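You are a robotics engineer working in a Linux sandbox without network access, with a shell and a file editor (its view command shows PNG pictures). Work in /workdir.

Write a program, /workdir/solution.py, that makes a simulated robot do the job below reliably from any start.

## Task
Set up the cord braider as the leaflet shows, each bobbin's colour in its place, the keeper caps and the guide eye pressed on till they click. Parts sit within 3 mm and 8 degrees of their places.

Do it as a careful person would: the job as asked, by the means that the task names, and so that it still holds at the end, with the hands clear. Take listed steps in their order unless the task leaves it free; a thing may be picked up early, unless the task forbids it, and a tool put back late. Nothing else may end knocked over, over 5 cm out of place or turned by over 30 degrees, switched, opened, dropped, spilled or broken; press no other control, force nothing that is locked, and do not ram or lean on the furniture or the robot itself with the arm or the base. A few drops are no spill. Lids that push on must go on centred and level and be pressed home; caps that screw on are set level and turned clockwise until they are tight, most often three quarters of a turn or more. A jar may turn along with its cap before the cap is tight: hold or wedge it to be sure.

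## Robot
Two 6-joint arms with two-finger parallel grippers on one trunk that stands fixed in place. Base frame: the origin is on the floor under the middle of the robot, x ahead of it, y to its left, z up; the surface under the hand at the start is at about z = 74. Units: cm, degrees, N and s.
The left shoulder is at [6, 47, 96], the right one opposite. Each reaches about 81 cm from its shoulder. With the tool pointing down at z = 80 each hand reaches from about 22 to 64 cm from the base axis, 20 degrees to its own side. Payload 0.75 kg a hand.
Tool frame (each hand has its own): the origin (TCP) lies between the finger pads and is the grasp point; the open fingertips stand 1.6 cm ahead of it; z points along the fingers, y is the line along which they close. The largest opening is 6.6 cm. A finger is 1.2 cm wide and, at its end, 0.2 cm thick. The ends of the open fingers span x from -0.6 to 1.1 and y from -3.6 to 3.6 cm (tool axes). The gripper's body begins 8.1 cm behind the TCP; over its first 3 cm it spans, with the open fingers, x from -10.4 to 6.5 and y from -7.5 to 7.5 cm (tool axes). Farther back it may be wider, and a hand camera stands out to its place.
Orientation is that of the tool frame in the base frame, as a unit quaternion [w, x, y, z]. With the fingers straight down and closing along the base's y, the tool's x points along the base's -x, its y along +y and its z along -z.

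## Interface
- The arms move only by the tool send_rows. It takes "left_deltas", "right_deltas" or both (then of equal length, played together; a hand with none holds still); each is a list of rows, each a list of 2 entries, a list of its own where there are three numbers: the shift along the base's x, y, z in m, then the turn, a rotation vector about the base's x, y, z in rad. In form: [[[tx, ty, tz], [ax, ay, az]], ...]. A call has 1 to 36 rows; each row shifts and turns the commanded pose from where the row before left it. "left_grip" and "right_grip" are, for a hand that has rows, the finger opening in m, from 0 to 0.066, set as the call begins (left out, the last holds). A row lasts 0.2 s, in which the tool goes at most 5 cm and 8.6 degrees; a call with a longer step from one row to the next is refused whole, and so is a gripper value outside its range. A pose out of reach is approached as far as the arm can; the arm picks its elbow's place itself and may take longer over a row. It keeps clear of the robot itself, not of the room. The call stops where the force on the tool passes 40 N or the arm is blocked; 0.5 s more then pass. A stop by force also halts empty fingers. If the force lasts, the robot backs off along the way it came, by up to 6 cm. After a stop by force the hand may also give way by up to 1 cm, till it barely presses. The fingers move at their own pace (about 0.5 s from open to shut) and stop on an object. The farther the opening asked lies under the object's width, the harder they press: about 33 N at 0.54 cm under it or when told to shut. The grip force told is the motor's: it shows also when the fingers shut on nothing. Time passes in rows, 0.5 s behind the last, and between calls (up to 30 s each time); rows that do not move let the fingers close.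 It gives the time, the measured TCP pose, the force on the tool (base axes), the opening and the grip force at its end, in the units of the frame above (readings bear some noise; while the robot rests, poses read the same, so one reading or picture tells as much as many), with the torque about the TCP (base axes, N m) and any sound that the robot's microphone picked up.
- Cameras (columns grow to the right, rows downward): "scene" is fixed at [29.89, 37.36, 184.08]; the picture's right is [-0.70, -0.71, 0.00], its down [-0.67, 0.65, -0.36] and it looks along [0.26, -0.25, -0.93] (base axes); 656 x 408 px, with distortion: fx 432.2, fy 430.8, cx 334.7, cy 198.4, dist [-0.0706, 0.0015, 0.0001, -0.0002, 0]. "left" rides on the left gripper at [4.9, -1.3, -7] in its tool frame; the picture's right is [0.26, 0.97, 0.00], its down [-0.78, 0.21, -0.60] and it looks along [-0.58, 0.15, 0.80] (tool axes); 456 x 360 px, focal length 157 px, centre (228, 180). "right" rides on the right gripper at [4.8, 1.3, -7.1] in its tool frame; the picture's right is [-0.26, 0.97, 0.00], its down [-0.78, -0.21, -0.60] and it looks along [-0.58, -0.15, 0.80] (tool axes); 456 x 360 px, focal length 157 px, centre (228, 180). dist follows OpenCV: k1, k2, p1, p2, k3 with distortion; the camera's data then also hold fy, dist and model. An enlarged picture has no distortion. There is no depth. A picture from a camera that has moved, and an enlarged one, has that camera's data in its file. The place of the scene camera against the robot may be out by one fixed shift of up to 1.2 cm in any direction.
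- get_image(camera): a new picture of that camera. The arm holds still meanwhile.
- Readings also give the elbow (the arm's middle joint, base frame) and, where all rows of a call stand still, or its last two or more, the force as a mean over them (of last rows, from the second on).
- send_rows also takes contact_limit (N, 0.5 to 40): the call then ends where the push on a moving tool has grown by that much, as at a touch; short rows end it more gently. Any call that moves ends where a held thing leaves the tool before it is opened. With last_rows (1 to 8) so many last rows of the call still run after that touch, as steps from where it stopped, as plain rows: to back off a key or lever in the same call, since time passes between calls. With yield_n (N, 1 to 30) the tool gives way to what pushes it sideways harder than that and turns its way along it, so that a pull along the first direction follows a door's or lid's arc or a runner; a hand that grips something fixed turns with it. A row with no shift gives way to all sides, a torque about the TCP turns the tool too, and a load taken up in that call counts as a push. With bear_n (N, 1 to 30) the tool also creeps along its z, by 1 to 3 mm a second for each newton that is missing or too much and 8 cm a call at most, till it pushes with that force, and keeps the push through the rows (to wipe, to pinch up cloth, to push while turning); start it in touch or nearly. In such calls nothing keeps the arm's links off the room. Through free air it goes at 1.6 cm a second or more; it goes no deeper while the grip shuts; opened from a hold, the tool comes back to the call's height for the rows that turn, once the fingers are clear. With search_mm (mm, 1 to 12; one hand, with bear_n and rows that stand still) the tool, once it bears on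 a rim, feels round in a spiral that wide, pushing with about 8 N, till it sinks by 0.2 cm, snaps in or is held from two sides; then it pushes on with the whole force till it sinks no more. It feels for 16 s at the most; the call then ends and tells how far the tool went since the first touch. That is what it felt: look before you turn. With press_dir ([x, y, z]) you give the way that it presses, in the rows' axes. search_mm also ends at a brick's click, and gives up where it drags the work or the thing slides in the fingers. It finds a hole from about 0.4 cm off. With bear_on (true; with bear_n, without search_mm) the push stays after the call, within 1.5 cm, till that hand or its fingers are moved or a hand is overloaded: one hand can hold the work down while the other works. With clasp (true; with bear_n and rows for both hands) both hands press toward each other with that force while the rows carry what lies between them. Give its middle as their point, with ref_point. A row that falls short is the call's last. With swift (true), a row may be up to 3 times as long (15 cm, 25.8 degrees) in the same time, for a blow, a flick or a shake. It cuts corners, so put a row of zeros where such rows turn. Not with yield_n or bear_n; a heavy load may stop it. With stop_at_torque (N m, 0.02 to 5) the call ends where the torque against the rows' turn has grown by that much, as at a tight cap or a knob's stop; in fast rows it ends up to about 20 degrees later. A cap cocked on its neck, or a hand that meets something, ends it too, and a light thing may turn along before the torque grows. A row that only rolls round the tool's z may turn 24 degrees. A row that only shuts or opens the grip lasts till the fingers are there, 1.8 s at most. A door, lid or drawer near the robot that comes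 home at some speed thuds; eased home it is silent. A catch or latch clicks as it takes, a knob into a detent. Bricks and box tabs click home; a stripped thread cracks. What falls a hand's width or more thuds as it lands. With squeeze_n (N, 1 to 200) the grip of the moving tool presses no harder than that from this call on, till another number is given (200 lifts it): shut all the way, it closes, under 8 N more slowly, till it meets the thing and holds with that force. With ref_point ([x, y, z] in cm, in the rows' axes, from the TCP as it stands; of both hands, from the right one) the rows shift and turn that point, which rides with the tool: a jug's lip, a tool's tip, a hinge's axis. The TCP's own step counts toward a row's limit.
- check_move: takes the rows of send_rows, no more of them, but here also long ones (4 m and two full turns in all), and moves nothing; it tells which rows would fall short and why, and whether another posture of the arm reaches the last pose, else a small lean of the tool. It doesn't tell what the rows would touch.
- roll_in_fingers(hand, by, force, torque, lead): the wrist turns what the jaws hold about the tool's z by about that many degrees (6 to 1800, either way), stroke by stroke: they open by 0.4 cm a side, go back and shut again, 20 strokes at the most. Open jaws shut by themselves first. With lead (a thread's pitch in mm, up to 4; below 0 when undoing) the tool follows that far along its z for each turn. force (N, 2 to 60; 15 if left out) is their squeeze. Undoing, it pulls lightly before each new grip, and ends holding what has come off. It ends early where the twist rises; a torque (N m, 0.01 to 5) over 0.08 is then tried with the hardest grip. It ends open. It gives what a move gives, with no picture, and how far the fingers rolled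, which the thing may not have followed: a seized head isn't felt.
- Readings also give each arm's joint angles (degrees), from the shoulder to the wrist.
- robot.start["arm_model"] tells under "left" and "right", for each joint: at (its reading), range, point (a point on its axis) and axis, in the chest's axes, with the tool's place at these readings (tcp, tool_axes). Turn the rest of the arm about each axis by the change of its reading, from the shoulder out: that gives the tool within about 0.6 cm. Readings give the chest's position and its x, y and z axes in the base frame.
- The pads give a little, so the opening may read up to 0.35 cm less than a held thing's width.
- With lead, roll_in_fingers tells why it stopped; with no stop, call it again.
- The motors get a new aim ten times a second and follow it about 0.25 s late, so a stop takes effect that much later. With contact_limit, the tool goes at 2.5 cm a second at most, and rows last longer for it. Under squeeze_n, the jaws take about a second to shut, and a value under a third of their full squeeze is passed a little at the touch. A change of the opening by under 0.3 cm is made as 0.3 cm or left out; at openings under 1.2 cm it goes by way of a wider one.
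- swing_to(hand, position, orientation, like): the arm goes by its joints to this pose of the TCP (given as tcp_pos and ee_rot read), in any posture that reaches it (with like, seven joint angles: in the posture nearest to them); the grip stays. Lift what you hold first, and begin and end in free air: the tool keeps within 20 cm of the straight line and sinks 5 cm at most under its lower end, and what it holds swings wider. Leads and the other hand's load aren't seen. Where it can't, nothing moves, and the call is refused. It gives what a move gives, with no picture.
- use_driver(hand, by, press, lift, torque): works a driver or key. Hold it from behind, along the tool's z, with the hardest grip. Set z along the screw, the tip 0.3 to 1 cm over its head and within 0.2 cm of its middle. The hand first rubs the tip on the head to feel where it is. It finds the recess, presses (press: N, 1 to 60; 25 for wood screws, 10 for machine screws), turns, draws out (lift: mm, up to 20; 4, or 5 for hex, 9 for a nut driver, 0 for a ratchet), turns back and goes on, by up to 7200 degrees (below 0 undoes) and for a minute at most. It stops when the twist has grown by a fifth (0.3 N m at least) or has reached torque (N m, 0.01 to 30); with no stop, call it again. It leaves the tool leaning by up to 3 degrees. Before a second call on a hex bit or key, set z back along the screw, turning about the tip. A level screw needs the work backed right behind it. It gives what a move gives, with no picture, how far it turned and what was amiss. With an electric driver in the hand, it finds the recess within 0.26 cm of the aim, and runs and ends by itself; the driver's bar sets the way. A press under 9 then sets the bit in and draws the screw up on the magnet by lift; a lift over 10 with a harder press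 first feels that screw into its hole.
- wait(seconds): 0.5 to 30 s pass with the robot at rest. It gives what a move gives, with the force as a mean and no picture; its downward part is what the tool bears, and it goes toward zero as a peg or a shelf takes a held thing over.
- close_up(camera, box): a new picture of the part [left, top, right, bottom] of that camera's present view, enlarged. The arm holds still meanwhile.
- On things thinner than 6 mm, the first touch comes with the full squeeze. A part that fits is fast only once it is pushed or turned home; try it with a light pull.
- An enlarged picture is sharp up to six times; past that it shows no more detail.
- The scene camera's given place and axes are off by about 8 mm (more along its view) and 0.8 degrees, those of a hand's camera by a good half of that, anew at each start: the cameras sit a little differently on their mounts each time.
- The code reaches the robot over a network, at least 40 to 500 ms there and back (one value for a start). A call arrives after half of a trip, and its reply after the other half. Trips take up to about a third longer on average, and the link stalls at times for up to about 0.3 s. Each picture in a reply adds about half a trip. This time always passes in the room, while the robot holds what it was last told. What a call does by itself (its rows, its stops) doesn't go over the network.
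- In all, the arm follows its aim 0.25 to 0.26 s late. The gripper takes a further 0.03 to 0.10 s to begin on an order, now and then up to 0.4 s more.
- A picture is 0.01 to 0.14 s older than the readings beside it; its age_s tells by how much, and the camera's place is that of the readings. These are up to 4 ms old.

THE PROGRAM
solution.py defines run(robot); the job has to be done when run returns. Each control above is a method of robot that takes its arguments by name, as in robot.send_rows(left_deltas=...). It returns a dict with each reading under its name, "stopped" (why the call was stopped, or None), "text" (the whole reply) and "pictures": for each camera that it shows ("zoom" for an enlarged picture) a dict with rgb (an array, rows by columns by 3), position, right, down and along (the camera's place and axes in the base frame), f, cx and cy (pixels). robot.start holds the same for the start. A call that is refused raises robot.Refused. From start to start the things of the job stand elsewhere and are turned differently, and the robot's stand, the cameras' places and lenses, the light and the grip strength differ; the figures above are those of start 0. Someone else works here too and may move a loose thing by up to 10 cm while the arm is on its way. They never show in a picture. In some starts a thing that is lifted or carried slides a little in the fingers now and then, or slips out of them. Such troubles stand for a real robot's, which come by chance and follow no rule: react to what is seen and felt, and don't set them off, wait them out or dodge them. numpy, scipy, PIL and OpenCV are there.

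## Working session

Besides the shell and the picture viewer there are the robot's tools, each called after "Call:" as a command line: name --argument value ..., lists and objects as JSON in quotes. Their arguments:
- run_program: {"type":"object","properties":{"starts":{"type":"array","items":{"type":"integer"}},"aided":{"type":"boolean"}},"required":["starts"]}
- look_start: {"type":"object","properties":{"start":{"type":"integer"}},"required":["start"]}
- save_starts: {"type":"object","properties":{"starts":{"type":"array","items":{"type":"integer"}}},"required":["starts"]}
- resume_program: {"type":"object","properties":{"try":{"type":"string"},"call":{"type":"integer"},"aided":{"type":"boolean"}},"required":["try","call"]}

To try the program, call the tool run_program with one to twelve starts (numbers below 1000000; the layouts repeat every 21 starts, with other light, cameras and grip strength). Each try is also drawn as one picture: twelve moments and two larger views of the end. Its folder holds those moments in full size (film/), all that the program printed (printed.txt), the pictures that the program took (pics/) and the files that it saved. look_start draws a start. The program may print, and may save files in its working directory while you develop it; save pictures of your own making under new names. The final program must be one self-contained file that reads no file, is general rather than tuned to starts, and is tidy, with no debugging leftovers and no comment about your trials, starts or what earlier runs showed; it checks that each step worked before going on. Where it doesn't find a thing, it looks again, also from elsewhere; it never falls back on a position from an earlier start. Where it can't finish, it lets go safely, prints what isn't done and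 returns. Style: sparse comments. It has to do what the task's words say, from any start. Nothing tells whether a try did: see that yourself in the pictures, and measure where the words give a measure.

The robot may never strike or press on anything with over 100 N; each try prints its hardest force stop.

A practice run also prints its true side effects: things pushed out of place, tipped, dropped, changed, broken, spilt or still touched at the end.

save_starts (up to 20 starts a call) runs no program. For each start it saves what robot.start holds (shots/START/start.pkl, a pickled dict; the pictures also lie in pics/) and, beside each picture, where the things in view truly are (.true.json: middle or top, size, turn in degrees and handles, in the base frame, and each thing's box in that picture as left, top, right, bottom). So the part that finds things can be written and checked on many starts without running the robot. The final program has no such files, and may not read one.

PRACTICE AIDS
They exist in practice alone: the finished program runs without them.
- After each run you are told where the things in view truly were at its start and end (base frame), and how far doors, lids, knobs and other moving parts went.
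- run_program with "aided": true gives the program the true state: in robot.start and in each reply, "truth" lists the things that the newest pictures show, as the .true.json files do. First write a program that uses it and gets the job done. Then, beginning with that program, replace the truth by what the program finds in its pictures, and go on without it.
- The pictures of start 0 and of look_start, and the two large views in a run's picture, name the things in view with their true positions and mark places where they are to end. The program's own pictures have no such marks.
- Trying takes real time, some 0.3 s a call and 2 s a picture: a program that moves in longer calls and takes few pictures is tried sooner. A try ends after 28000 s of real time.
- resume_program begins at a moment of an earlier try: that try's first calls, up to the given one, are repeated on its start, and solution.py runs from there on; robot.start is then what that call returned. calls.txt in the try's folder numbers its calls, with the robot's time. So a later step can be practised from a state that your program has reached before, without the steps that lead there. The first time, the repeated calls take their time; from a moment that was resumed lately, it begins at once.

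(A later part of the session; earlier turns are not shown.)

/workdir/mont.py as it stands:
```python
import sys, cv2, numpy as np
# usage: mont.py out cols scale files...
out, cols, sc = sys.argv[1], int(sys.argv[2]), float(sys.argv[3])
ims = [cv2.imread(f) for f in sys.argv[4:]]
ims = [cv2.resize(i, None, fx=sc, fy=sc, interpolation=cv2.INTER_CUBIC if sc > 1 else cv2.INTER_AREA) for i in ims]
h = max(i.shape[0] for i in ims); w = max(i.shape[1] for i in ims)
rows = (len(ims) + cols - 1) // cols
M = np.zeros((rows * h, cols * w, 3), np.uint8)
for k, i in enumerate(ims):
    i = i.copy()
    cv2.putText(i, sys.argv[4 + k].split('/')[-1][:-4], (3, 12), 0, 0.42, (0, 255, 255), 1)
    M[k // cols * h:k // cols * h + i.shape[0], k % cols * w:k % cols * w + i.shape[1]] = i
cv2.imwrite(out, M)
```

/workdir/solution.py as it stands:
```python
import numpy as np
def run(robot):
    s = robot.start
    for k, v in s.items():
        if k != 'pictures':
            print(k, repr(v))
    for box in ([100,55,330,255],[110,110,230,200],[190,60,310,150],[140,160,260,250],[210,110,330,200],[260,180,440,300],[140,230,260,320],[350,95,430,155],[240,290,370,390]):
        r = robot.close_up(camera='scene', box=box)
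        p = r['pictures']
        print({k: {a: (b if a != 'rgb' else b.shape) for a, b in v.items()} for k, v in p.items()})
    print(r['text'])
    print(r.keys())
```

View /workdir/pics/a.png

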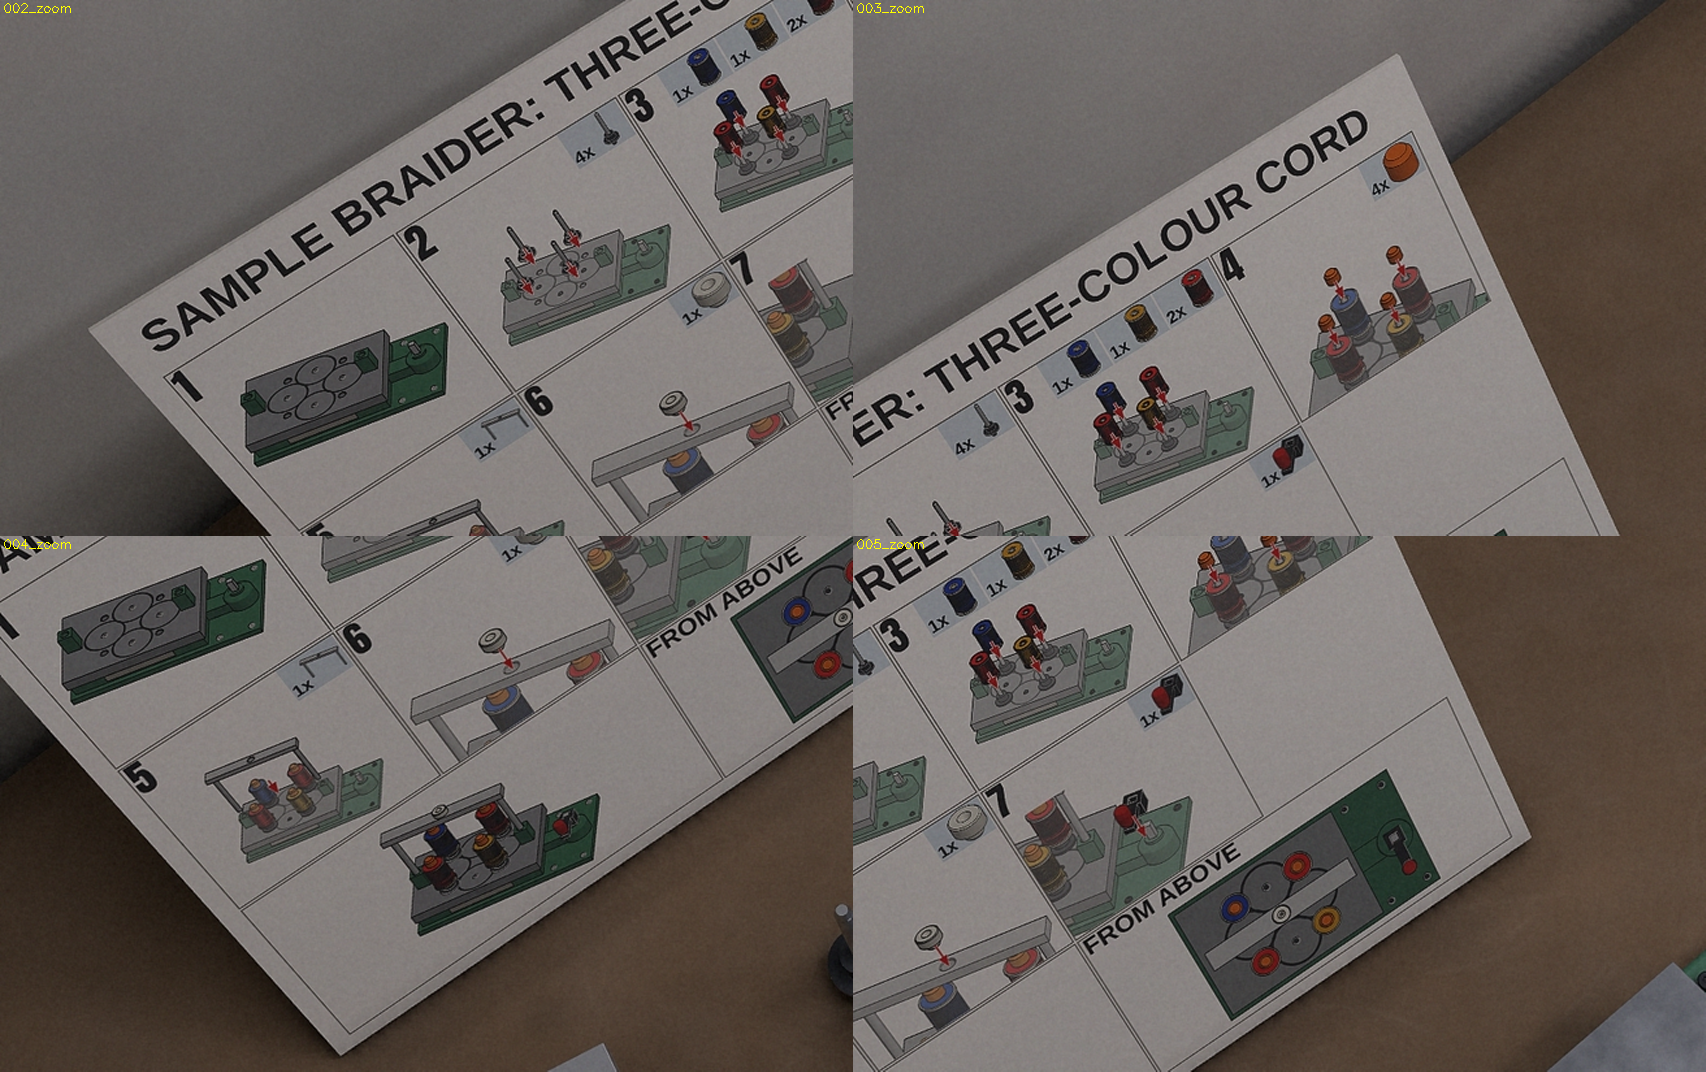

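View /workdir/pics/b.png

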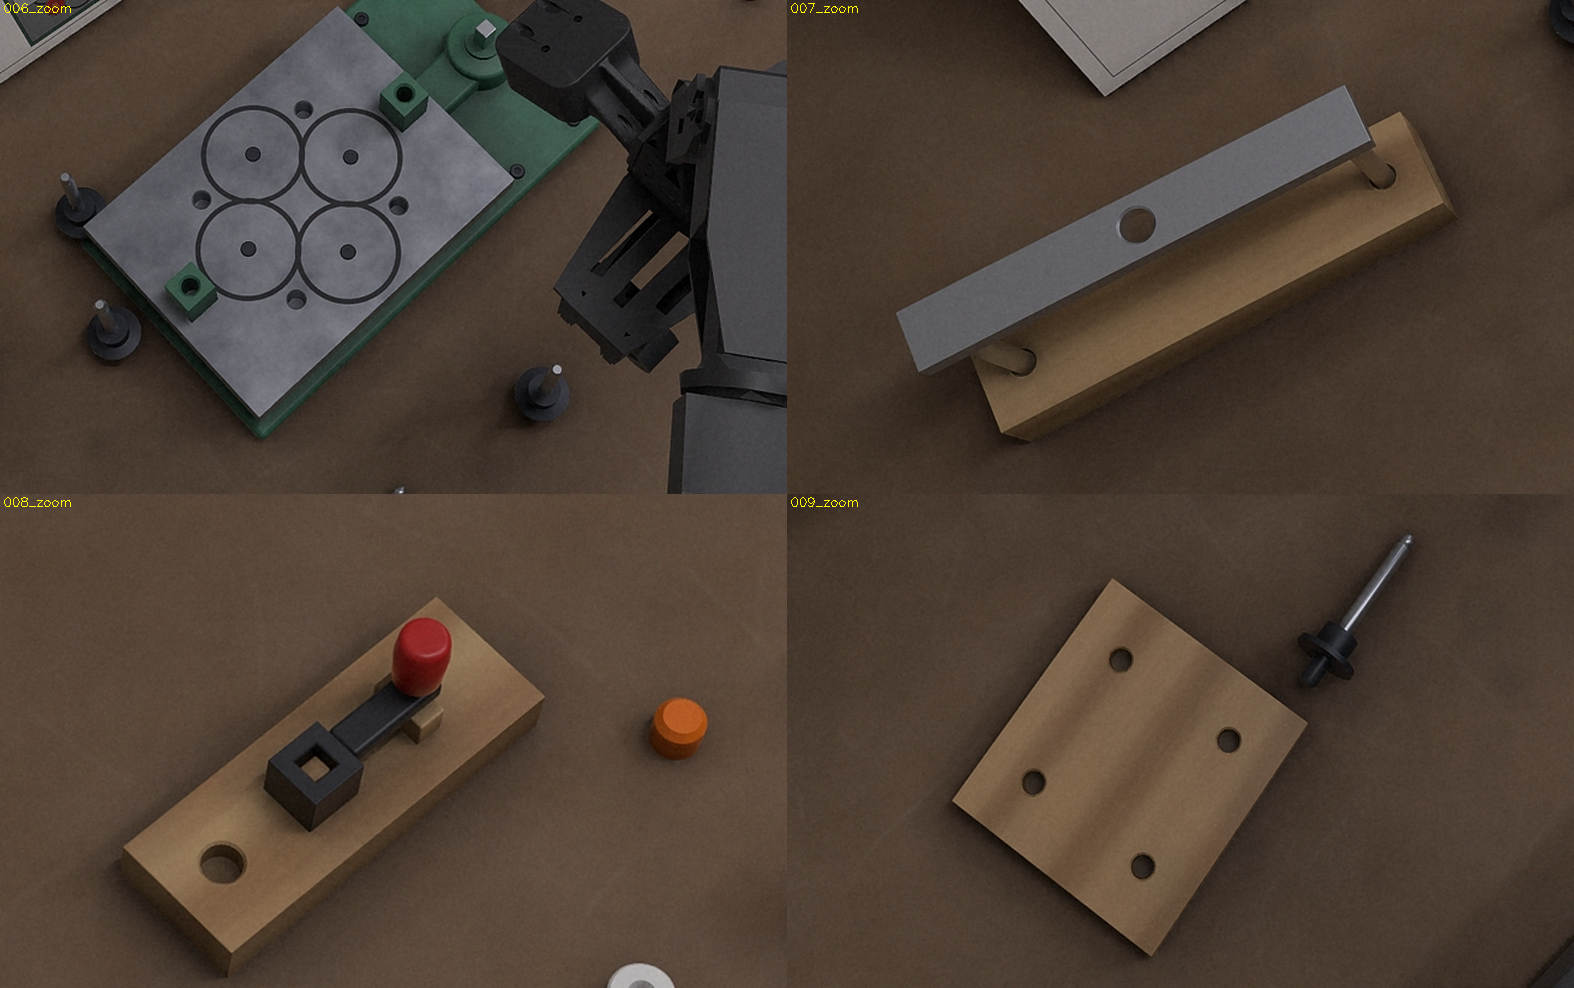

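```bash
cd /workdir && python3 - <<'EOF'
import json,glob
for s in range(20):
    T={}
    for f in glob.glob(f'shots/{s}/pics/*.true.json'):
        for t in json.load(open(f))['things']:
            T[(t['name'],tuple(t['centre']))]=t
    print('start',s,len(T), json.load(open(f'shots/{s}/pics/000_scene.json'))['position'], json.load(open(f'shots/{s}/pics/000_scene.json'))['f'])
    by={}
    for (n,c),t in sorted(T.items()):
        by.setdefault(n,[]).append(f"({c[0]:.0f},{c[1]:.0f},{c[2]:.1f}"+(f" T{t['tilt']}" if t['tilt'] else '')+(f" y{t['yaw']:.0f}" if t['tilt'] or n in('guide arch','hand crank') else '')+')')
    print('   '+'; '.join(n.split()[0][:4]+n.split()[-1][:3]+' '+''.join(v) for n,v in by.items()))
    sz={t['name']:t['size'] for t in T.values()}
    if s<2: print(sz)
EOF
```

```text
start 0 16 [29.89, 37.36, 184.08] 432.2
   bluebob (55,-8,76.6); bobbcar (35,14,78.7)(36,29,75.2 T100 y150)(56,31,78.7)(64,27,78.7); carrhol (39,42,75.1); ceraeye (52,-18,74.9); goldbob (54,-36,76.6); guidarc (66,48,81.4 y-105); handcra (66,-17,78.5 y-92); keepcap (35,-15,74.7)(39,-18,74.7)(45,-17,74.7)(59,-27,74.7); redbob (35,-32,76.6)(49,-27,76.6)
{'bobbin carrier': [3.4, 3.4, 9.5], 'red cord bobbin': [3.9, 3.9, 5.2], 'gold cord bobbin': [3.9, 3.9, 5.2], 'blue cord bobbin': [3.9, 3.9, 5.2], 'guide arch': [20.4, 2.8, 13.7], 'hand crank': [7.0, 2.4, 5.0], 'keeper cap': [1.9, 1.9, 1.5], 'ceramic guide eye': [2.4, 2.3, 1.8], 'carrier holder': [13.2, 12.4, 2.2]}
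start 1 16 [-6.3, -22.19, 215.41] 528.0
   bluebob (44,-38,76.6); bobbcar (28,23,78.7)(38,35,78.7)(43,7,78.7)(55,23,78.7); carrhol (50,34,75.1); ceraeye (64,-10,74.9); goldbob (35,3,76.6); guidarc (67,32,81.4 y-74); handcra (58,-27,78.5 y-69); keepcap (28,-26,74.7)(39,-32,74.7)(59,-48,74.7)(66,-23,74.7); redbob (38,-11,76.6)(46,-20,76.6)
{'bobbin carrier': [3.4, 3.4, 9.5], 'red cord bobbin': [3.9, 3.9, 5.2], 'gold cord bobbin': [3.9, 3.9, 5.2], 'blue cord bobbin': [3.9, 3.9, 5.2], 'guide arch': [20.4, 2.8, 13.7], 'hand crank': [7.0, 2.4, 5.0], 'keeper cap': [1.9, 1.9, 1.5], 'ceramic guide eye': [2.4, 2.3, 1.8], 'carrier holder': [13.2, 12.4, 2.2]}
start 2 16 [23.24, -89.18, 146.37] 428.0
   bluebob (38,-49,76.6); bobbcar (35,-6,78.7)(38,37,78.7)(39,13,78.7)(63,0,78.7); carrhol (45,24,75.1); ceraeye (63,-10,74.9); goldbob (38,-38,76.6); guidarc (62,27,81.4 y-108); handcra (57,-35,78.5 y-94); keepcap (48,-38,74.7)(50,-56,74.7)(62,-23,74.7)(66,-18,74.7); redbob (31,-28,76.6)(42,-27,76.6)
start 3 16 [16.41, 4.68, 181.81] 497.0
   bluebob (27,-14,76.6); bobbcar (29,41,78.7)(46,18,78.7)(64,17,78.7)(69,25,78.7); ceraeye (32,-2,74.9); cranhol (55,-34,75.8); goldbob (68,-39,76.6); guidarc (58,32,81.4 y-92); handcra (55,-35,78.5 y-97); keepcap (44,-25,74.7)(46,-20,74.7)(62,2,74.7)(65,-11,74.7); redbob (22,-25,76.6)(40,-46,76.6)
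start 4 16 [14.95, 5.98, 185.05] 472.6
   bluebob (34,-15,76.6); bobbcar (25,8,78.7)(32,4,78.7)(36,42,78.7)(67,36,78.7); carrhol (45,29,75.1); ceraeye (44,-11,75.9); goldbob (64,-25,76.6); guidarc (57,28,81.4 y-93); handcra (53,-31,78.5 y-100); keepcap (39,-25,74.7)(39,-21,74.7)(42,-49,74.7)(42,-38,74.7); redbob (64,-42,76.6)(73,-28,76.6)
start 5 16 [-6.19, -58.13, 198.72] 528.0
   bluebob (64,5,76.6); bobbcar (28,38,78.7)(31,26,78.7)(36,12,78.7)(62,18,78.7); carrhol (45,39,75.1); ceraeye (63,-22,74.9); goldbob (44,-24,76.6); guidarc (62,37,81.4 y-93); handcra (63,-9,78.5 y-99); keepcap (29,0,74.7)(38,-26,74.7)(48,-40,74.7)(57,-20,74.7); redbob (31,-8,76.6)(39,-17,76.6)
start 6 16 [19.72, -8.64, 188.3] 528.0
   bluebob (64,-13,76.6); bobbcar (31,14,78.7)(34,27,78.7)(37,8,78.7)(45,50,78.7); carrhol (45,34,75.1); ceraeye (59,-4,74.9); goldbob (50,-21,76.6); guidarc (62,38,81.4 y-67); handcra (63,-30,78.5 y-105); keepcap (25,-22,74.7)(35,-7,74.7)(50,-28,74.7)(52,-45,74.7); redbob (34,-14,76.6)(41,-15,76.6)
start 7 16 [25.84, -58.81, 162.65] 440.4
   bluebob (48,-35,76.6); bobbcar (30,21,78.7)(33,38,78.7)(50,27,78.7)(63,24,78.7); carrhol (45,39,75.1); ceraeye (62,9,74.9); goldbob (32,5,76.6); guidarc (58,42,81.4 y-91); handcra (55,-22,78.5 y-87); keepcap (33,-5,74.7)(37,-20,74.7)(46,-22,74.7)(62,-9,74.7); redbob (66,3,76.6)(66,-31,76.6)
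start 8 16 [11.86, -44.1, 188.35] 476.2
   bluebob (28,-8,76.6); bobbcar (28,10,78.7)(35,7,78.7)(47,16,78.7)(53,44,78.7); carrhol (45,29,75.1); ceraeye (36,-26,74.9); goldbob (31,-15,76.6); guidarc (60,27,81.4 y-112); handcra (54,-32,78.5 y-106); keepcap (34,-22,74.7)(66,-13,74.7)(67,-23,74.7)(67,-38,74.7); redbob (42,-23,76.6)(70,-31,76.6)
start 9 16 [-3.15, 6.51, 220.21] 528.0
   bluebob (33,-8,76.6); bobbcar (26,46,78.7)(27,21,78.7)(34,16,78.7)(48,50,75.2 T100 y-11); carrhol (44,38,75.1); ceraeye (52,-3,75.9); goldbob (60,14,76.6); guidarc (58,36,81.4 y-104); handcra (58,-20,78.5 y-103); keepcap (31,-17,74.7)(38,-34,74.7)(48,-36,74.7)(61,-33,74.7); redbob (32,6,76.6)(40,-40,76.6)
start 10 16 [18.27, 15.76, 183.61] 361.6
   bluebob (63,-55,76.6); bobbcar (30,-5,78.7)(35,28,75.2 T100 y4)(47,8,78.7)(62,31,78.7); carrhol (36,15,75.1); ceraeye (48,-30,75.2 T90 y178); goldbob (64,-21,76.6); guidarc (60,13,81.4 y-75); handcra (64,-42,78.5 y-71); keepcap (32,-50,74.7)(37,-50,74.7)(49,-39,74.7)(51,-35,74.7); redbob (33,-24,76.6)(36,-37,76.6)
start 11 16 [18.62, 6.13, 195.95] 474.3
   bluebob (44,-48,76.6); bobbcar (29,12,78.7)(60,6,78.7)(61,17,78.7)(61,12,78.7); ceraeye (37,-23,74.9); cranhol (55,-28,75.8); goldbob (64,-11,76.6); guidarc (61,33,81.4 y-97); handcra (55,-28,78.5 y-91); keepcap (27,-12,74.7)(35,-31,74.7)(56,-39,74.7)(67,-25,74.7); redbob (24,-34,76.6)(34,-37,76.6)
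start 12 16 [25.2, -17.35, 178.03] 433.2
   bluebob (62,5,76.6); bobbcar (30,26,78.7)(34,37,78.7)(48,35,78.7)(56,54,77.4 T48 y161); ceraeye (45,-17,74.9); cranhol (58,-11,75.8); goldbob (60,15,76.6); guidarc (62,44,81.4 y-76); handcra (58,-12,78.5 y-105); keepcap (23,-6,74.7)(42,-18,74.7)(49,-2,74.7)(53,-26,74.7); redbob (34,4,76.6)(39,-3,76.6)
start 13 16 [24.86, -7.57, 186.32] 457.1
   bluebob (49,-44,76.6); bobbcar (28,18,78.7)(29,6,78.7)(55,38,78.7)(66,12,78.7); carrhol (45,29,75.1); ceraeye (35,-30,74.9); goldbob (50,-30,76.6); guidarc (64,33,81.4 y-78); handcra (58,-31,78.5 y-90); keepcap (29,-31,74.7)(30,-27,74.7)(31,-13,74.7)(34,-22,74.7); redbob (30,-38,76.6)(66,-36,76.6)
start 14 16 [-3.5, -14.66, 225.31] 528.0
   bluebob (46,-48,76.6); bobbcar (28,42,78.7)(34,30,78.7)(36,13,78.7)(65,9,78.7); ceraeye (44,-13,75.9); cranhol (54,-27,75.8); goldbob (69,-33,76.6); guidarc (59,30,81.4 y-73); handcra (55,-28,78.5 y-78); keepcap (37,-17,74.7)(47,-54,74.7)(50,-43,74.7)(64,-16,74.7); redbob (39,-28,76.6)(64,-5,76.6)
start 15 16 [-3.68, -66.09, 198.33] 505.1
   bluebob (50,-20,76.6); bobbcar (34,27,78.7)(41,47,78.7)(63,15,78.7)(72,40,78.7); ceraeye (42,-17,74.9); cranhol (63,-23,75.8); goldbob (33,-42,76.6); guidarc (59,37,81.4 y-87); handcra (63,-24,78.5 y-89); keepcap (40,-24,74.7)(45,-32,74.7)(46,-44,74.7)(51,-29,74.7); redbob (37,1,76.6)(63,-10,76.6)
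start 16 16 [23.83, 6.28, 182.76] 402.7
   bluebob (35,-27,76.6); bobbcar (35,30,78.7)(39,19,78.7)(57,14,78.7)(58,4,78.7); carrhol (45,29,75.1); ceraeye (33,-12,74.9); goldbob (33,-5,76.6); guidarc (61,30,81.4 y-97); handcra (59,-36,78.5 y-77); keepcap (40,-36,74.7)(46,-37,74.7)(59,-23,74.7)(64,-17,74.7); redbob (38,-21,76.6)(63,-9,76.6)
start 17 15 [17.43, -6.88, 197.05] 528.0
   bluebob (52,-50,76.6); bobbcar (34,24,78.7)(48,20,78.7)(54,23,78.7)(70,35,78.7); ceraeye (54,-34,74.9); goldbob (60,-37,76.6); guidarc (62,34,81.4 y-89); handcra (63,-26,78.5 y-90); keepcap (34,-9,74.7)(52,-16,74.7)(53,-30,74.7)(56,-18,74.7); redbob (37,-36,76.6)(70,-24,76.6)
start 18 16 [7.14, -32.68, 218.87] 528.0
   bluebob (34,-14,76.6); bobbcar (30,13,78.7)(32,28,78.7)(34,5,78.7)(42,36,78.7); carrhol (45,19,75.1); ceraeye (60,-45,74.9); goldbob (33,-31,76.6); guidarc (62,20,81.4 y-116); handcra (55,-44,78.5 y-117); keepcap (44,-38,74.7)(60,-21,74.7)(61,-30,74.7)(72,-34,74.7); redbob (38,-61,76.6)(44,-44,76.6)
start 19 16 [18.47, -18.47, 187.53] 439.0
   bluebob (66,-19,76.6); bobbcar (28,5,78.7)(46,20,78.7)(58,17,78.7)(64,26,78.7); carrhol (45,29,75.1); ceraeye (66,-30,74.9); goldbob (34,-7,76.6); guidarc (56,34,81.4 y-91); handcra (64,-35,78.5 y-57); keepcap (27,-37,74.7)(34,-33,74.7)(46,-53,74.7)(68,-31,74.7); redbob (43,-40,76.6)(47,-28,76.6)
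```

View /workdir/pics/m1.png

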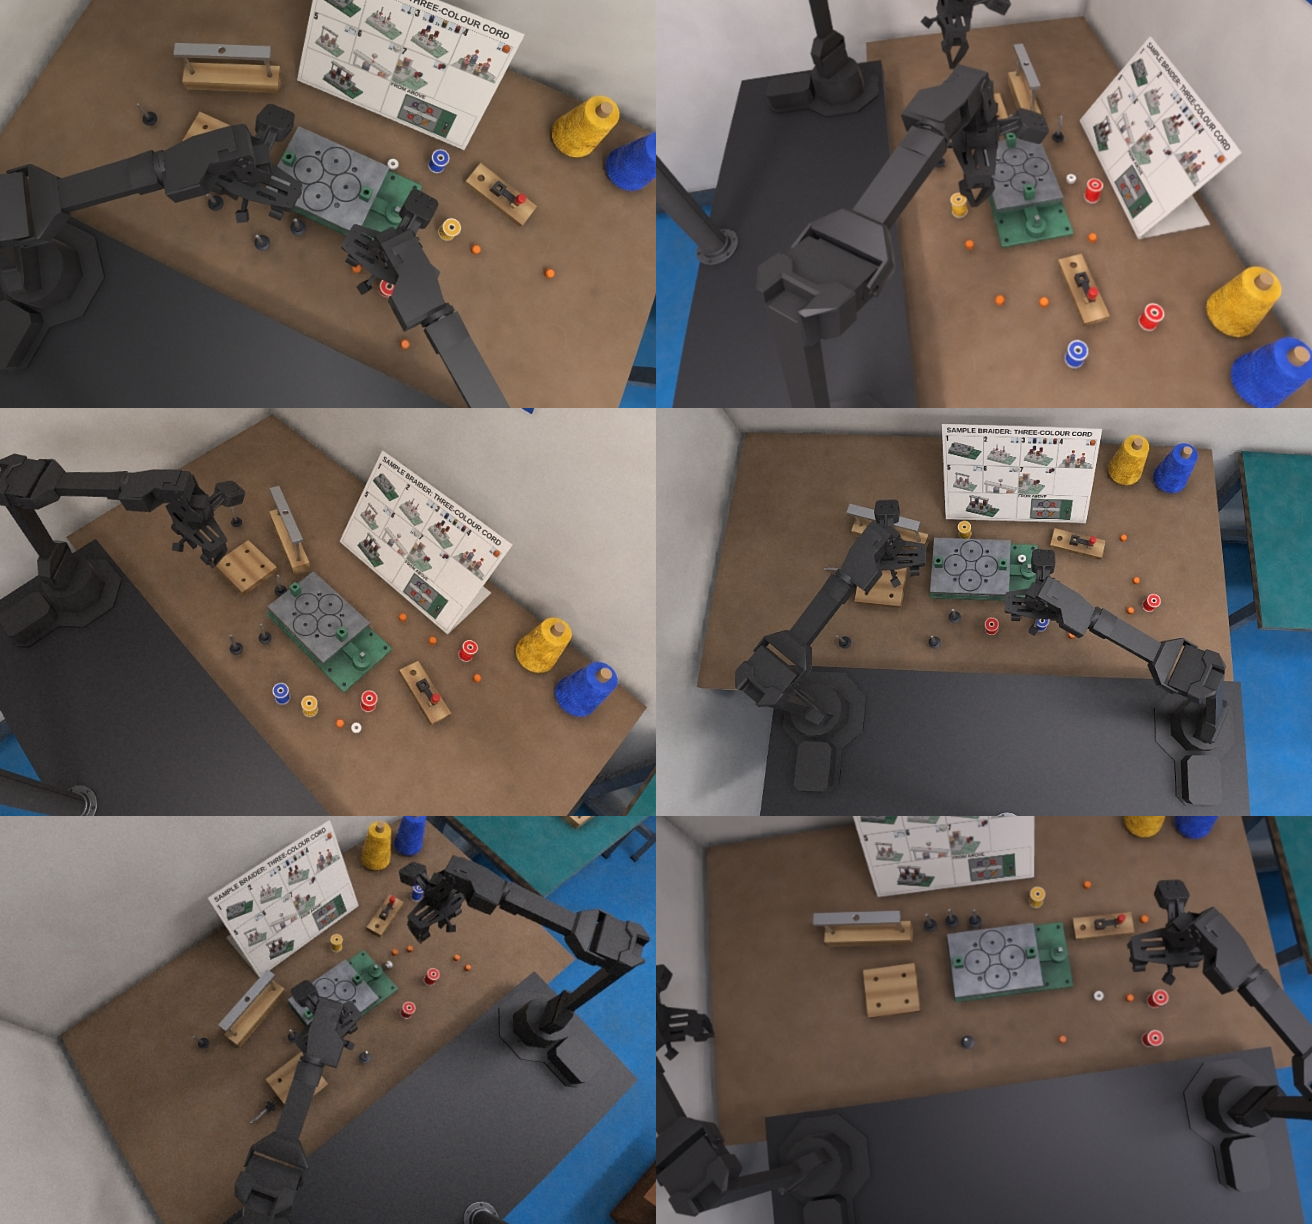

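View /workdir/pics/m2.png

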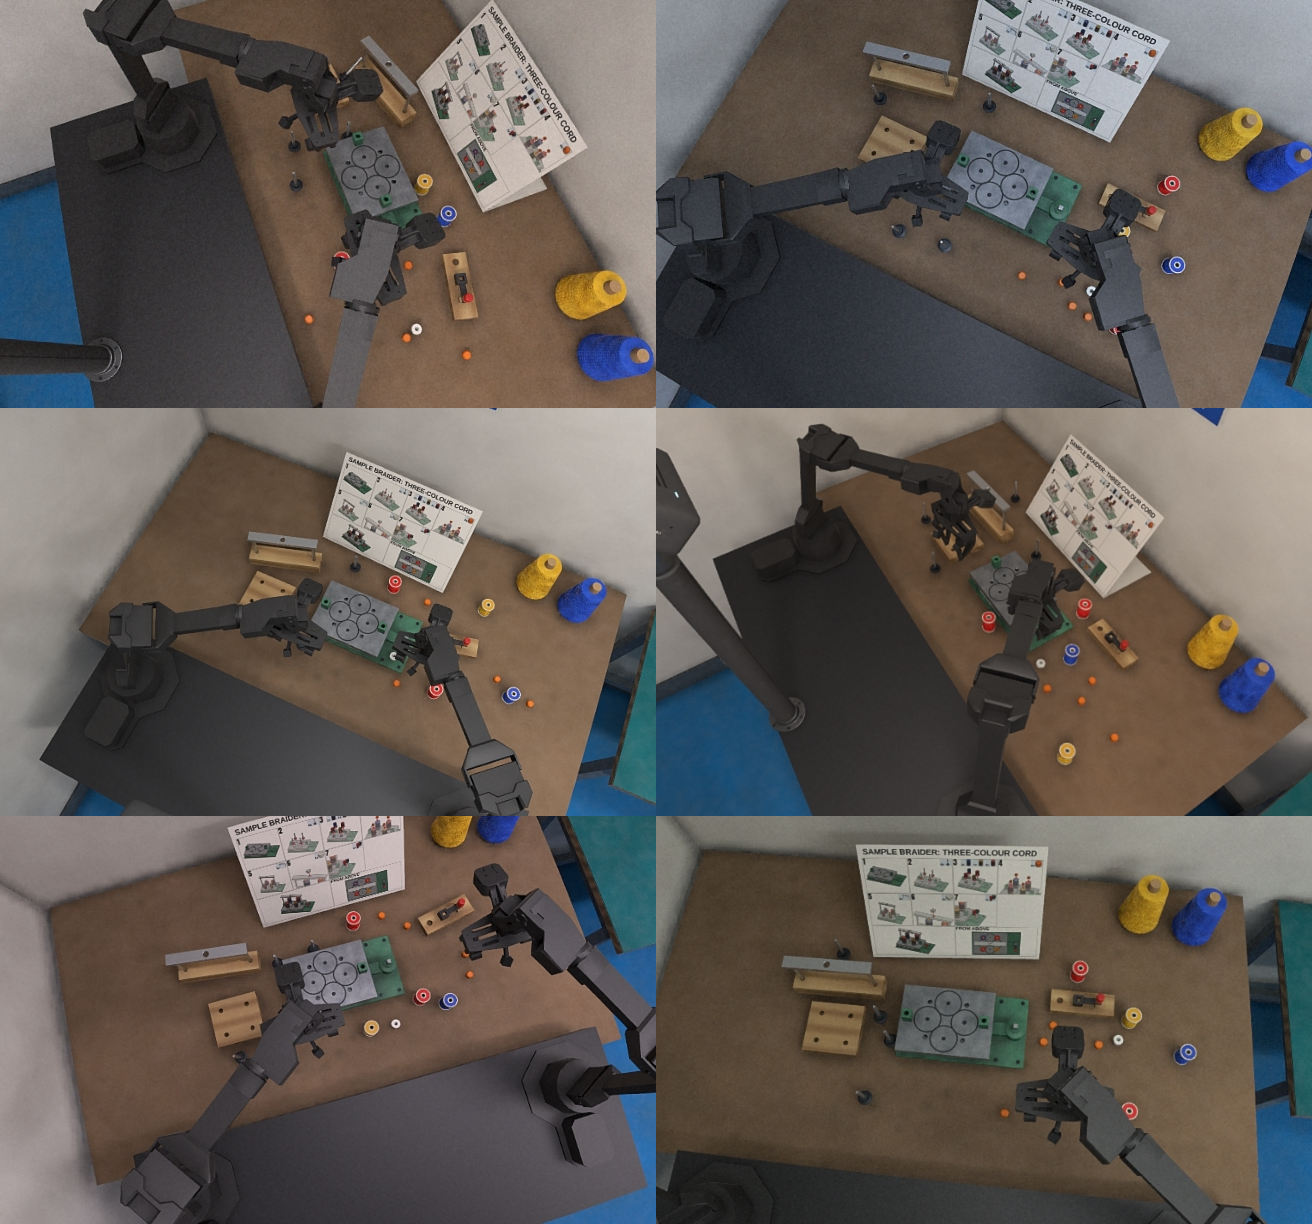

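```bash
cd /workdir
mkdir -p ex && cat > ex/base0.py <<'EOF'
import numpy as np, pickle, time
from scipy.spatial.transform import Rotation as Rot
DOWN = np.diag([-1., 1, -1])
def rv(v): return Rot.from_rotvec(v).as_matrix()
def Rz(d): return rv([0, 0, np.radians(d)])
def Ry(d): return rv([0, np.radians(d), 0])
def Rx(d): return rv([np.radians(d), 0, 0])
def logR(R): return Rot.from_matrix(R).as_rotvec()
def quat(q): return Rot.from_quat([q[1], q[2], q[3], q[0]]).as_matrix()
LOG = []
class Arm:
    def __init__(s, robot, h):
        s.robot, s.h = robot, h
        s.take(robot.start); s.cp, s.cR = s.p.copy(), s.R.copy()
    def take(s, r):
        s.r = r
        s.p = np.array(r[s.h + '_tcp_pos']); s.R = quat(r[s.h + '_ee_rot']); s.q = np.array(r[s.h + '_joint angles']); s.gap = r[s.h+'_finger_gap']
    def go(s, p, R=None, grip=None, step=3.0, still=1, **kw):
        p = np.array(p, float); R = s.cR if R is None else R
        d = p - s.cp; w = logR(R @ s.cR.T)
        n = int(max(1, np.ceil(np.linalg.norm(d) / step), np.ceil(np.degrees(np.linalg.norm(w)) / 7)))
        rows = [[(d / n / 100).tolist(), (w / n).tolist()]] * n + [[[0, 0, 0], [0, 0, 0]]] * still
        a = {s.h + '_deltas': rows}
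        if grip is not None: a[s.h + '_grip'] = grip / 100
        r = s.robot.send_rows(**a, **kw)
        s.cp, s.cR = p, R
        s.take(r)
        print(s.h, 't', r['time_s'], 'cmd', p.round(2), 'err', (s.p - p).round(2), np.degrees(logR(s.R @ R.T)).round(1), 'F', r[s.h + '_contact_force'], 'gap', s.gap, r['stopped'], list(r.get('pictures', {})))
        LOG.append(dict(kind='move', h=s.h, cp=p, cR=R, r={k: v for k, v in r.items() if k != 'pictures'}))
        return r
    def pic(s, box=None, cam=None, tag=''):
        cam = cam or s.h
        r = s.robot.get_image(camera=cam) if box is None else s.robot.close_up(camera=cam, box=box)
        p = list(r['pictures'].values())[0]
        LOG.append(dict(kind='pic', h=s.h, cam=cam, pic=p, p=s.p, R=s.R, q=s.q, gap=s.gap, tag=tag, box=box, truth=r.get('truth')))
        return p
def save():
    pickle.dump(LOG, open('log.pkl', 'wb'))
EOF
cat > ex/e1.py <<'EOF'
def run(robot):
    import os, sys
    print(os.getcwd(), os.cpu_count(), sys.version)
    L, Rr = Arm(robot, 'left'), Arm(robot, 'right')
    r = L.go(L.cp); print(r['text']); print(r.keys())
    L.go(L.cp); L.go(L.cp)
    L.go([45, 15, 92], DOWN)
    L.go(L.cp); L.go(L.cp)
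    L.pic(); L.pic([0, 0, 456, 360]); L.pic([114, 40, 342, 220])
    for i in range(8): L.go(L.cp + [0.1, 0, 0])
    for i in range(12): L.go(L.cp + [-0.1, 0, 0])
    for i in range(8): L.go(L.cp + [0, 0, 0.2])
    for i in range(12): L.go(L.cp + [0, 0, -0.2])
    L.go([48, 15, 86], DOWN, grip=2.0, still=3)
    L.pic(); L.pic([152, 120, 304, 240])
    L.go([48, 15, 86], DOWN, grip=0.0, still=3)
    L.pic([190, 165, 266, 225])
    L.pic(cam='scene')
    r = robot.get_image(camera='left'); print(r['text'])
    save()
EOF
cat ex/base0.py ex/e1.py > solution.py
```

```text
(no output)
```

Call:
run_program --starts '[7]' --aided true

```text
start 7: the program ran to its end; ended at 56 s after 56 calls; force stops 0; side effects: none; picture: runs/003_start7/film.png
truly, at the start (base frame, cm): bobbin carrier middle [29.5, 21.4, 78.7], turned 146.0 degrees; red cord bobbin middle [65.7, 2.7, 76.6], turned 10.0 degrees; bobbin carrier middle [33.1, 38.3, 78.7], turned 170.0 degrees; gold cord bobbin middle [32.3, 5.3, 76.6], turned 80.0 degrees; bobbin carrier middle [50.3, 27.0, 78.7], turned 151.0 degrees; red cord bobbin middle [65.8, -31.4, 76.6], turned 126.0 degrees; bobbin carrier middle [63.2, 23.8, 78.7], turned -141.0 degrees; blue cord bobbin middle [48.4, -35.2, 76.6], turned 7.0 degrees; guide arch middle [58.2, 41.8, 81.4], turned -91.0 degrees; hand crank middle [54.8, -22.5, 78.5], turned -87.0 degrees; keeper cap middle [61.5, -9.3, 74.7], turned 106.0 degrees; keeper cap middle [45.8, -22.5, 74.7], turned 1.0 degrees; keeper cap middle [36.7, -20.1, 74.7], turned 71.0 degrees; keeper cap middle [32.9, -5.0, 74.7], turned 17.0 degrees; ceramic guide eye middle [62.1, 8.8, 74.9], turned -9.0 degrees; carrier holder middle [45.2, 39.0, 75.1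], turned -90.0 degrees
truly, at the end (base frame, cm): bobbin carrier middle [29.5, 21.4, 78.7], turned 146.0 degrees; red cord bobbin middle [65.7, 2.7, 76.6], turned 10.0 degrees; gold cord bobbin middle [32.3, 5.3, 76.6], turned 80.0 degrees; bobbin carrier middle [50.3, 27.0, 78.7], turned 151.0 degrees; red cord bobbin middle [65.8, -31.4, 76.6], turned 126.0 degrees; bobbin carrier middle [63.2, 23.8, 78.7], turned -141.0 degrees; blue cord bobbin middle [48.4, -35.2, 76.6], turned 7.0 degrees; guide arch middle [58.2, 41.8, 81.4], turned -91.0 degrees; hand crank middle [54.8, -22.5, 78.5], turned -87.0 degrees; keeper cap middle [61.5, -9.3, 74.7], turned 106.0 degrees; keeper cap middle [45.8, -22.5, 74.7], turned 1.0 degrees; keeper cap middle [36.7, -20.1, 74.7], turned 71.0 degrees; keeper cap middle [32.9, -5.0, 74.7], turned 17.0 degrees; ceramic guide eye middle [62.1, 8.8, 74.9], turned -9.0 degrees; carrier holder middle [45.2, 39.0, 75.1], turned -90.0 degrees; arch holder middle [58.1, 41.8, 76.0], turned -91.0 degrees
6] [0.6 0.9 0. ] F [6.6, -4.7, -0.6] gap 6.6 None []
left t 29.5 cmd [44.6 15.  92. ] err [-0.02  0.3  -1.06] [0.5 0.9 0. ] F [7.1, -5.3, -0.8] gap 6.6 None []
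left t 30.6 cmd [44.6 15.  92.2] err [-0.04  0.31 -1.1 ] [0.5 0.9 0. ] F [4.6, -4.0, -0.8] gap 6.6 None []
left t 31.6 cmd [44.6 15.  92.4] err [-0.15  0.34 -1.25] [0.7 1.  0. ] F [3.4, -2.4, -1.1] gap 6.6 None []
left t 32.7 cmd [44.6 15.  92.6] err [-0.27  0.45 -1.4 ] [0.9 1.4 0. ] F [1.0, -0.3, -3.4] gap 6.6 None []
left t 33.7 cmd [44.6 15.  92.8] err [-0.31  0.44 -1.47] [0.9 1.4 0. ] F [0.3, 0.1, -1.8] gap 6.6 None []
left t 34.8 cmd [44.6 15.  93. ] err [-0.25  0.4  -1.39] [0.9 1.4 0. ] F [-0.4, 0.9, -2.4] gap 6.6 None []
left t 35.9 cmd [44.6 15.  93.2] err [-0.24  0.39 -1.41] [0.9 1.4 0. ] F [-0.8, 1.5, -2.6] gap 6.6 None []
left t 36.9 cmd [44.6 15.  93.4] err [-0.22  0.37 -1.39] [0.9 1.4 0. ] F [-0.6, 1.7, -3.5] gap 6.6 None []
left t 38.0 cmd [44.6 15.  93.6] err [-0.23  0.37 -1.52] [0.9 1.4 0. ] F [2.1, -1.9, -3.4] gap 6.6 None []
left t 39.0 cmd [44.6 15.  93.4] err [-0.22  0.36 -1.28] [0.9 1.3 0. ] F [1.2, -0.4, -2.2] gap 6.6 None []
left t 40.1 cmd [44.6 15.  93.2] err [-0.11  0.26 -1.07] [0.6 1.  0. ] F [4.5, -3.4, -1.2] gap 6.6 None []
left t 41.2 cmd [44.6 15.  93. ] err [-0.05  0.22 -0.88] [0.5 0.8 0. ] F [6.0, -5.4, 0.3] gap 6.6 None []
left t 42.2 cmd [44.6 15.  92.8] err [-0.01  0.19 -0.87] [0.3 0.6 0. ] F [5.1, -4.3, 0.8] gap 6.6 None []
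left t 43.3 cmd [44.6 15.  92.6] err [-0.08  0.23 -0.83] [0.3 0.6 0. ] F [5.1, -3.4, 0.0] gap 6.6 None []
left t 44.4 cmd [44.6 15.  92.4] err [-0.08  0.22 -0.82] [0.3 0.7 0. ] F [5.9, -4.7, 1.5] gap 6.6 None []
left t 45.4 cmd [44.6 15.  92.2] err [-0.08  0.22 -0.62] [0.3 0.6 0. ] F [2.9, -3.2, 0.5] gap 6.6 None []
left t 46.5 cmd [44.6 15.  92. ] err [-0.1   0.23 -0.63] [0.2 0.6 0. ] F [5.0, -4.2, 0.7] gap 6.6 None []
left t 47.6 cmd [44.6 15.  91.8] err [-0.09  0.21 -0.47] [0.2 0.3 0. ] F [4.8, -3.4, 0.7] gap 6.6 None []
left t 48.7 cmd [44.6 15.  91.6] err [-0.15  0.23 -0.46] [0.1 0.3 0. ] F [4.5, -3.3, 1.2] gap 6.6 None []
left t 49.7 cmd [44.6 15.  91.4] err [-0.16  0.23 -0.27] [0.1 0.3 0. ] F [1.3, 0.1, 0.7] gap 6.6 None []
left t 50.8 cmd [44.6 15.  91.2] err [-0.11  0.21 -0.17] [0.  0.3 0. ] F [2.5, -2.2, 1.1] gap 6.6 None []
left t 52.6 cmd [48. 15. 86.] err [-0.77  0.32 -0.2 ] [0.1 0.1 0. ] F [-5.7, 3.8, 1.2] gap 2.0 None []
left t 54.8 cmd [48. 15. 86.] err [-0.71  0.26 -0.28] [0.2 0.5 0. ] F [-5.9, 4.8, 0.8] gap 0.0 None []
taken
```

```bash
cd /workdir; cut -c1-400 runs/003_start7/printed.txt | head -50; ls runs/003_start7 runs/003_start7/pics; python3 mont.py pics/a.png 3 1.1 $(ls runs/003_start7/pics/*.png | grep -v 000_ | head -6)
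```

```text
/workdir/runs/003_start7 2 3.13.15 (main, Aug  5 2026, 12:25:43) [GCC 15.3.0]
left t 1.0 cmd [ 35.53  22.06 107.34] err [0. 0. 0.] [0. 0. 0.] F [0.6, -0.1, 1.3] gap 6.6 None []
time_s: 1.0
left_tcp_pos: [35.53, 22.06, 107.34]
left_ee_rot: [-0.008, 0.001, 1.0, 0.006]
left_contact_force: [0.6, -0.1, 1.3]
left_mean force: [0.54, -0.25, 0.58]
left_ft_torque: [0.02, 0.02, 0.01]
left_finger_gap: 6.6
left_grip_force: 0.0
left_joint angles: [40.2, 6.2, 0.0, 79.8, 0.1, 95.3, 40.0]
left_elbow: [13.0, 41.07, 125.19]
right_tcp_pos: [33.19, -11.97, 105.22]
right_ee_rot: [-0.008, -0.002, 1.0, -0.01]
right_contact_force: [-0.4, -1.7, -1.1]
right_mean force: [-0.94, -0.91, -0.72]
right_ft_torque: [0.09, -0.03, 0.0]
right_finger_gap: 6.6
right_grip_force: 0.1
right_joint angles: [52.2, 18.0, 0.0, 67.3, 0.1, 96.2, 51.9]
right_elbow: [15.09, -35.21, 122.7]
left joints allow a turn about the tool's z of: [210.0, -130.0]
chest position: [-0.01, -0.02, 95.99]
chest axes: [[1.0, 0.0, 0.0], [0.0, 1.0, 0.0], [0.0, 0.0, 1.0]]
dict_keys(['stopped', 'text', 'time_s', 'left_tcp_pos', 'left_ee_rot', 'left_contact_force', 'left_mean force', 'left_ft_torque', 'left_finger_gap', 'left_grip_force', 'left_joint angles', 'left_elbow', 'right_tcp_pos', 'right_ee_rot', 'right_contact_force', 'right_mean force', 'right_ft_torque', 'right_finger_gap', 'right_grip_force', 'right_joint angles', 'right_elbow', "left joints allow a turn
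left t 2.1 cmd [ 35.53  22.06 107.34] err [0. 0. 0.] [0.  0.1 0. ] F [0.9, 0.5, 0.0] gap 6.6 None []
left t 3.1 cmd [ 35.53  22.06 107.34] err [ 0.    0.   -0.01] [0.  0.1 0. ] F [-0.8, -0.1, 0.6] gap 6.6 None []
left t 5.4 cmd [45. 15. 92.] err [-0.62  0.09 -0.11] [ 0.2  0.5 -0.1] F [-5.9, 4.4, -0.5] gap 6.6 None []
left t 6.5 cmd [45. 15. 92.] err [-0.6   0.09 -0.1 ] [ 0.2  0.5 -0.1] F [-4.9, 3.9, -0.2] gap 6.6 None []
left t 7.5 cmd [45. 15. 92.] err [-0.58  0.08 -0.09] [ 0.2  0.5 -0.1] F [-5.7, 3.3, -0.8] gap 6.6 None []
left t 9.3 cmd [45.1 15.  92. ] err [-0.63  0.05 -0.22] [ 0.2  0.5 -0.1] F [-5.6, 3.4, -0.8] gap 6.6 None []
left t 10.4 cmd [45.2 15.  92. ] err [-0.56  0.08 -0.23] [ 0.1  0.5 -0.1] F [-5.2, 4.9, -1.0] gap 6.6 None []
left t 11.4 cmd [45.3 15.  92. ] err [-0.56  0.05 -0.18] [ 0.1  0.3 -0.1] F [-5.8, 4.1, -0.4] gap 6.6 None []
left t 12.5 cmd [45.4 15.  92. ] err [-0.49  0.03 -0.2 ] [ 0.1  0.3 -0.1] F [-3.4, 3.2, -0.1] gap 6.6 None []
left t 13.6 cmd [45.5 15.  92. ] err [-0.54  0.02 -0.19] [ 0.1  0.3 -0.1] F [-5.4, 4.7, -0.6] gap 6.6 None []
left t 14.6 cmd [45.6 15.  92. ] err [-0.46  0.01 -0.26] [ 0.1  0.5 -0.1] F [-5.3, 3.2, -1.1] gap 6.6 None []
left t 15.7 cmd [45.7 15.  92. ] err [-0.5   0.09 -0.25] [ 0.1  0.5 -0.1] F [-6.1, 4.4, -1.0] gap 6.6 None []
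left t 16.8 cmd [45.8 15.  92. ] err [-0.55  0.07 -0.23] [ 0.1  0.3 -0.1] F [-6.0, 3.9, -1.1] gap 6.6 None []
left t 17.8 cmd [45.7 15.  92. ] err [-0.43  0.04 -0.21] [ 0.1  0.3 -0.1] F [-4.8, 3.1, -1.4] gap 6.6 None []
left t 18.9 cmd [45.6 15.  92. ] err [-0.32  0.04 -0.21] [ 0.1  0.3 -0.1] F [-1.2, 0.6, 0.6] gap 6.6 None []
left t 20.0 cmd [45.5 15.  92. ] err [-0.18  0.01 -0.23] [ 0.   0.2 -0.1] F [3.2, -2.5, 0.9] gap 6.6 None []
left t 21.0 cmd [45.4 15.  92. ] err [-0.18  0.08 -0.38] [ 0.1  0.5 -0.1] F [3.8, -3.3, 0.4] gap 6.6 None []
left t 22.1 cmd [45.3 15.  92. ] err [-0.08  0.1  -0.49] [ 0.1  0.5 -0.1] F [3.8, -3.0, 1.5] gap 6.6 None []
left t 23.1 cmd [45.2 15.  92. ] err [-0.05  0.13 -0.58] [ 0.2  0.5 -0.1] F [4.6, -3.0, 1.4] gap 6.6 None []
left t 24.2 cmd [45.1 15.  92. ] err [-0.11  0.24 -0.84] [ 0.5  0.7 -0.1] F [6.6, -4.2, -0.1] gap 6.6 None []
left t 25.3 cmd [45. 15. 92.] err [-0.04  0.25 -0.87] [ 0.5  0.8 -0.1] F [5.8, -4.2, -0.4] gap 6.6 None []
left t 26.3 cmd [44.9 15.  92. ] err [ 0.04  0.31 -0.94] [ 0.5  0.8 -0.1] F [5.8, -4.3, 0.9] gap 6.6 None []
left t 27.4 cmd [44.8 15.  92. ] err [ 0.03  0.3  -1.15] [0.6 0.9 0. ] F [6.0, -5.3, -1.0] gap 6.6 None []
left t 28.4 cmd [44.7 15.  92. ] err [-0.01  0.3  -1.16] [0.6 0.9 0. ] F [6.6, -4.7, -0.6] gap 6.6 None []
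left t 29.5 cmd [44.6 15.  92. ] err [-0.02  0.3  -1.06] [0.5 0.9 0. ] F [7.1, -5.3, -0.8] gap 6.6 None []
runs/003_start7:
calls.txt
film
film.png
log.pkl
pics
printed.txt
solution.py

runs/003_start7/pics:
000_left.json
000_left.png
000_right.json
000_right.png
000_scene.json
000_scene.png
008_left.json
008_left.png
009_zoom.json
009_zoom.png
010_zoom.json
010_zoom.png
060_left.json
060_left.png
061_zoom.json
061_zoom.png
064_zoom.json
064_zoom.png
065_scene.json
065_scene.png
066_left.json
066_left.png
```

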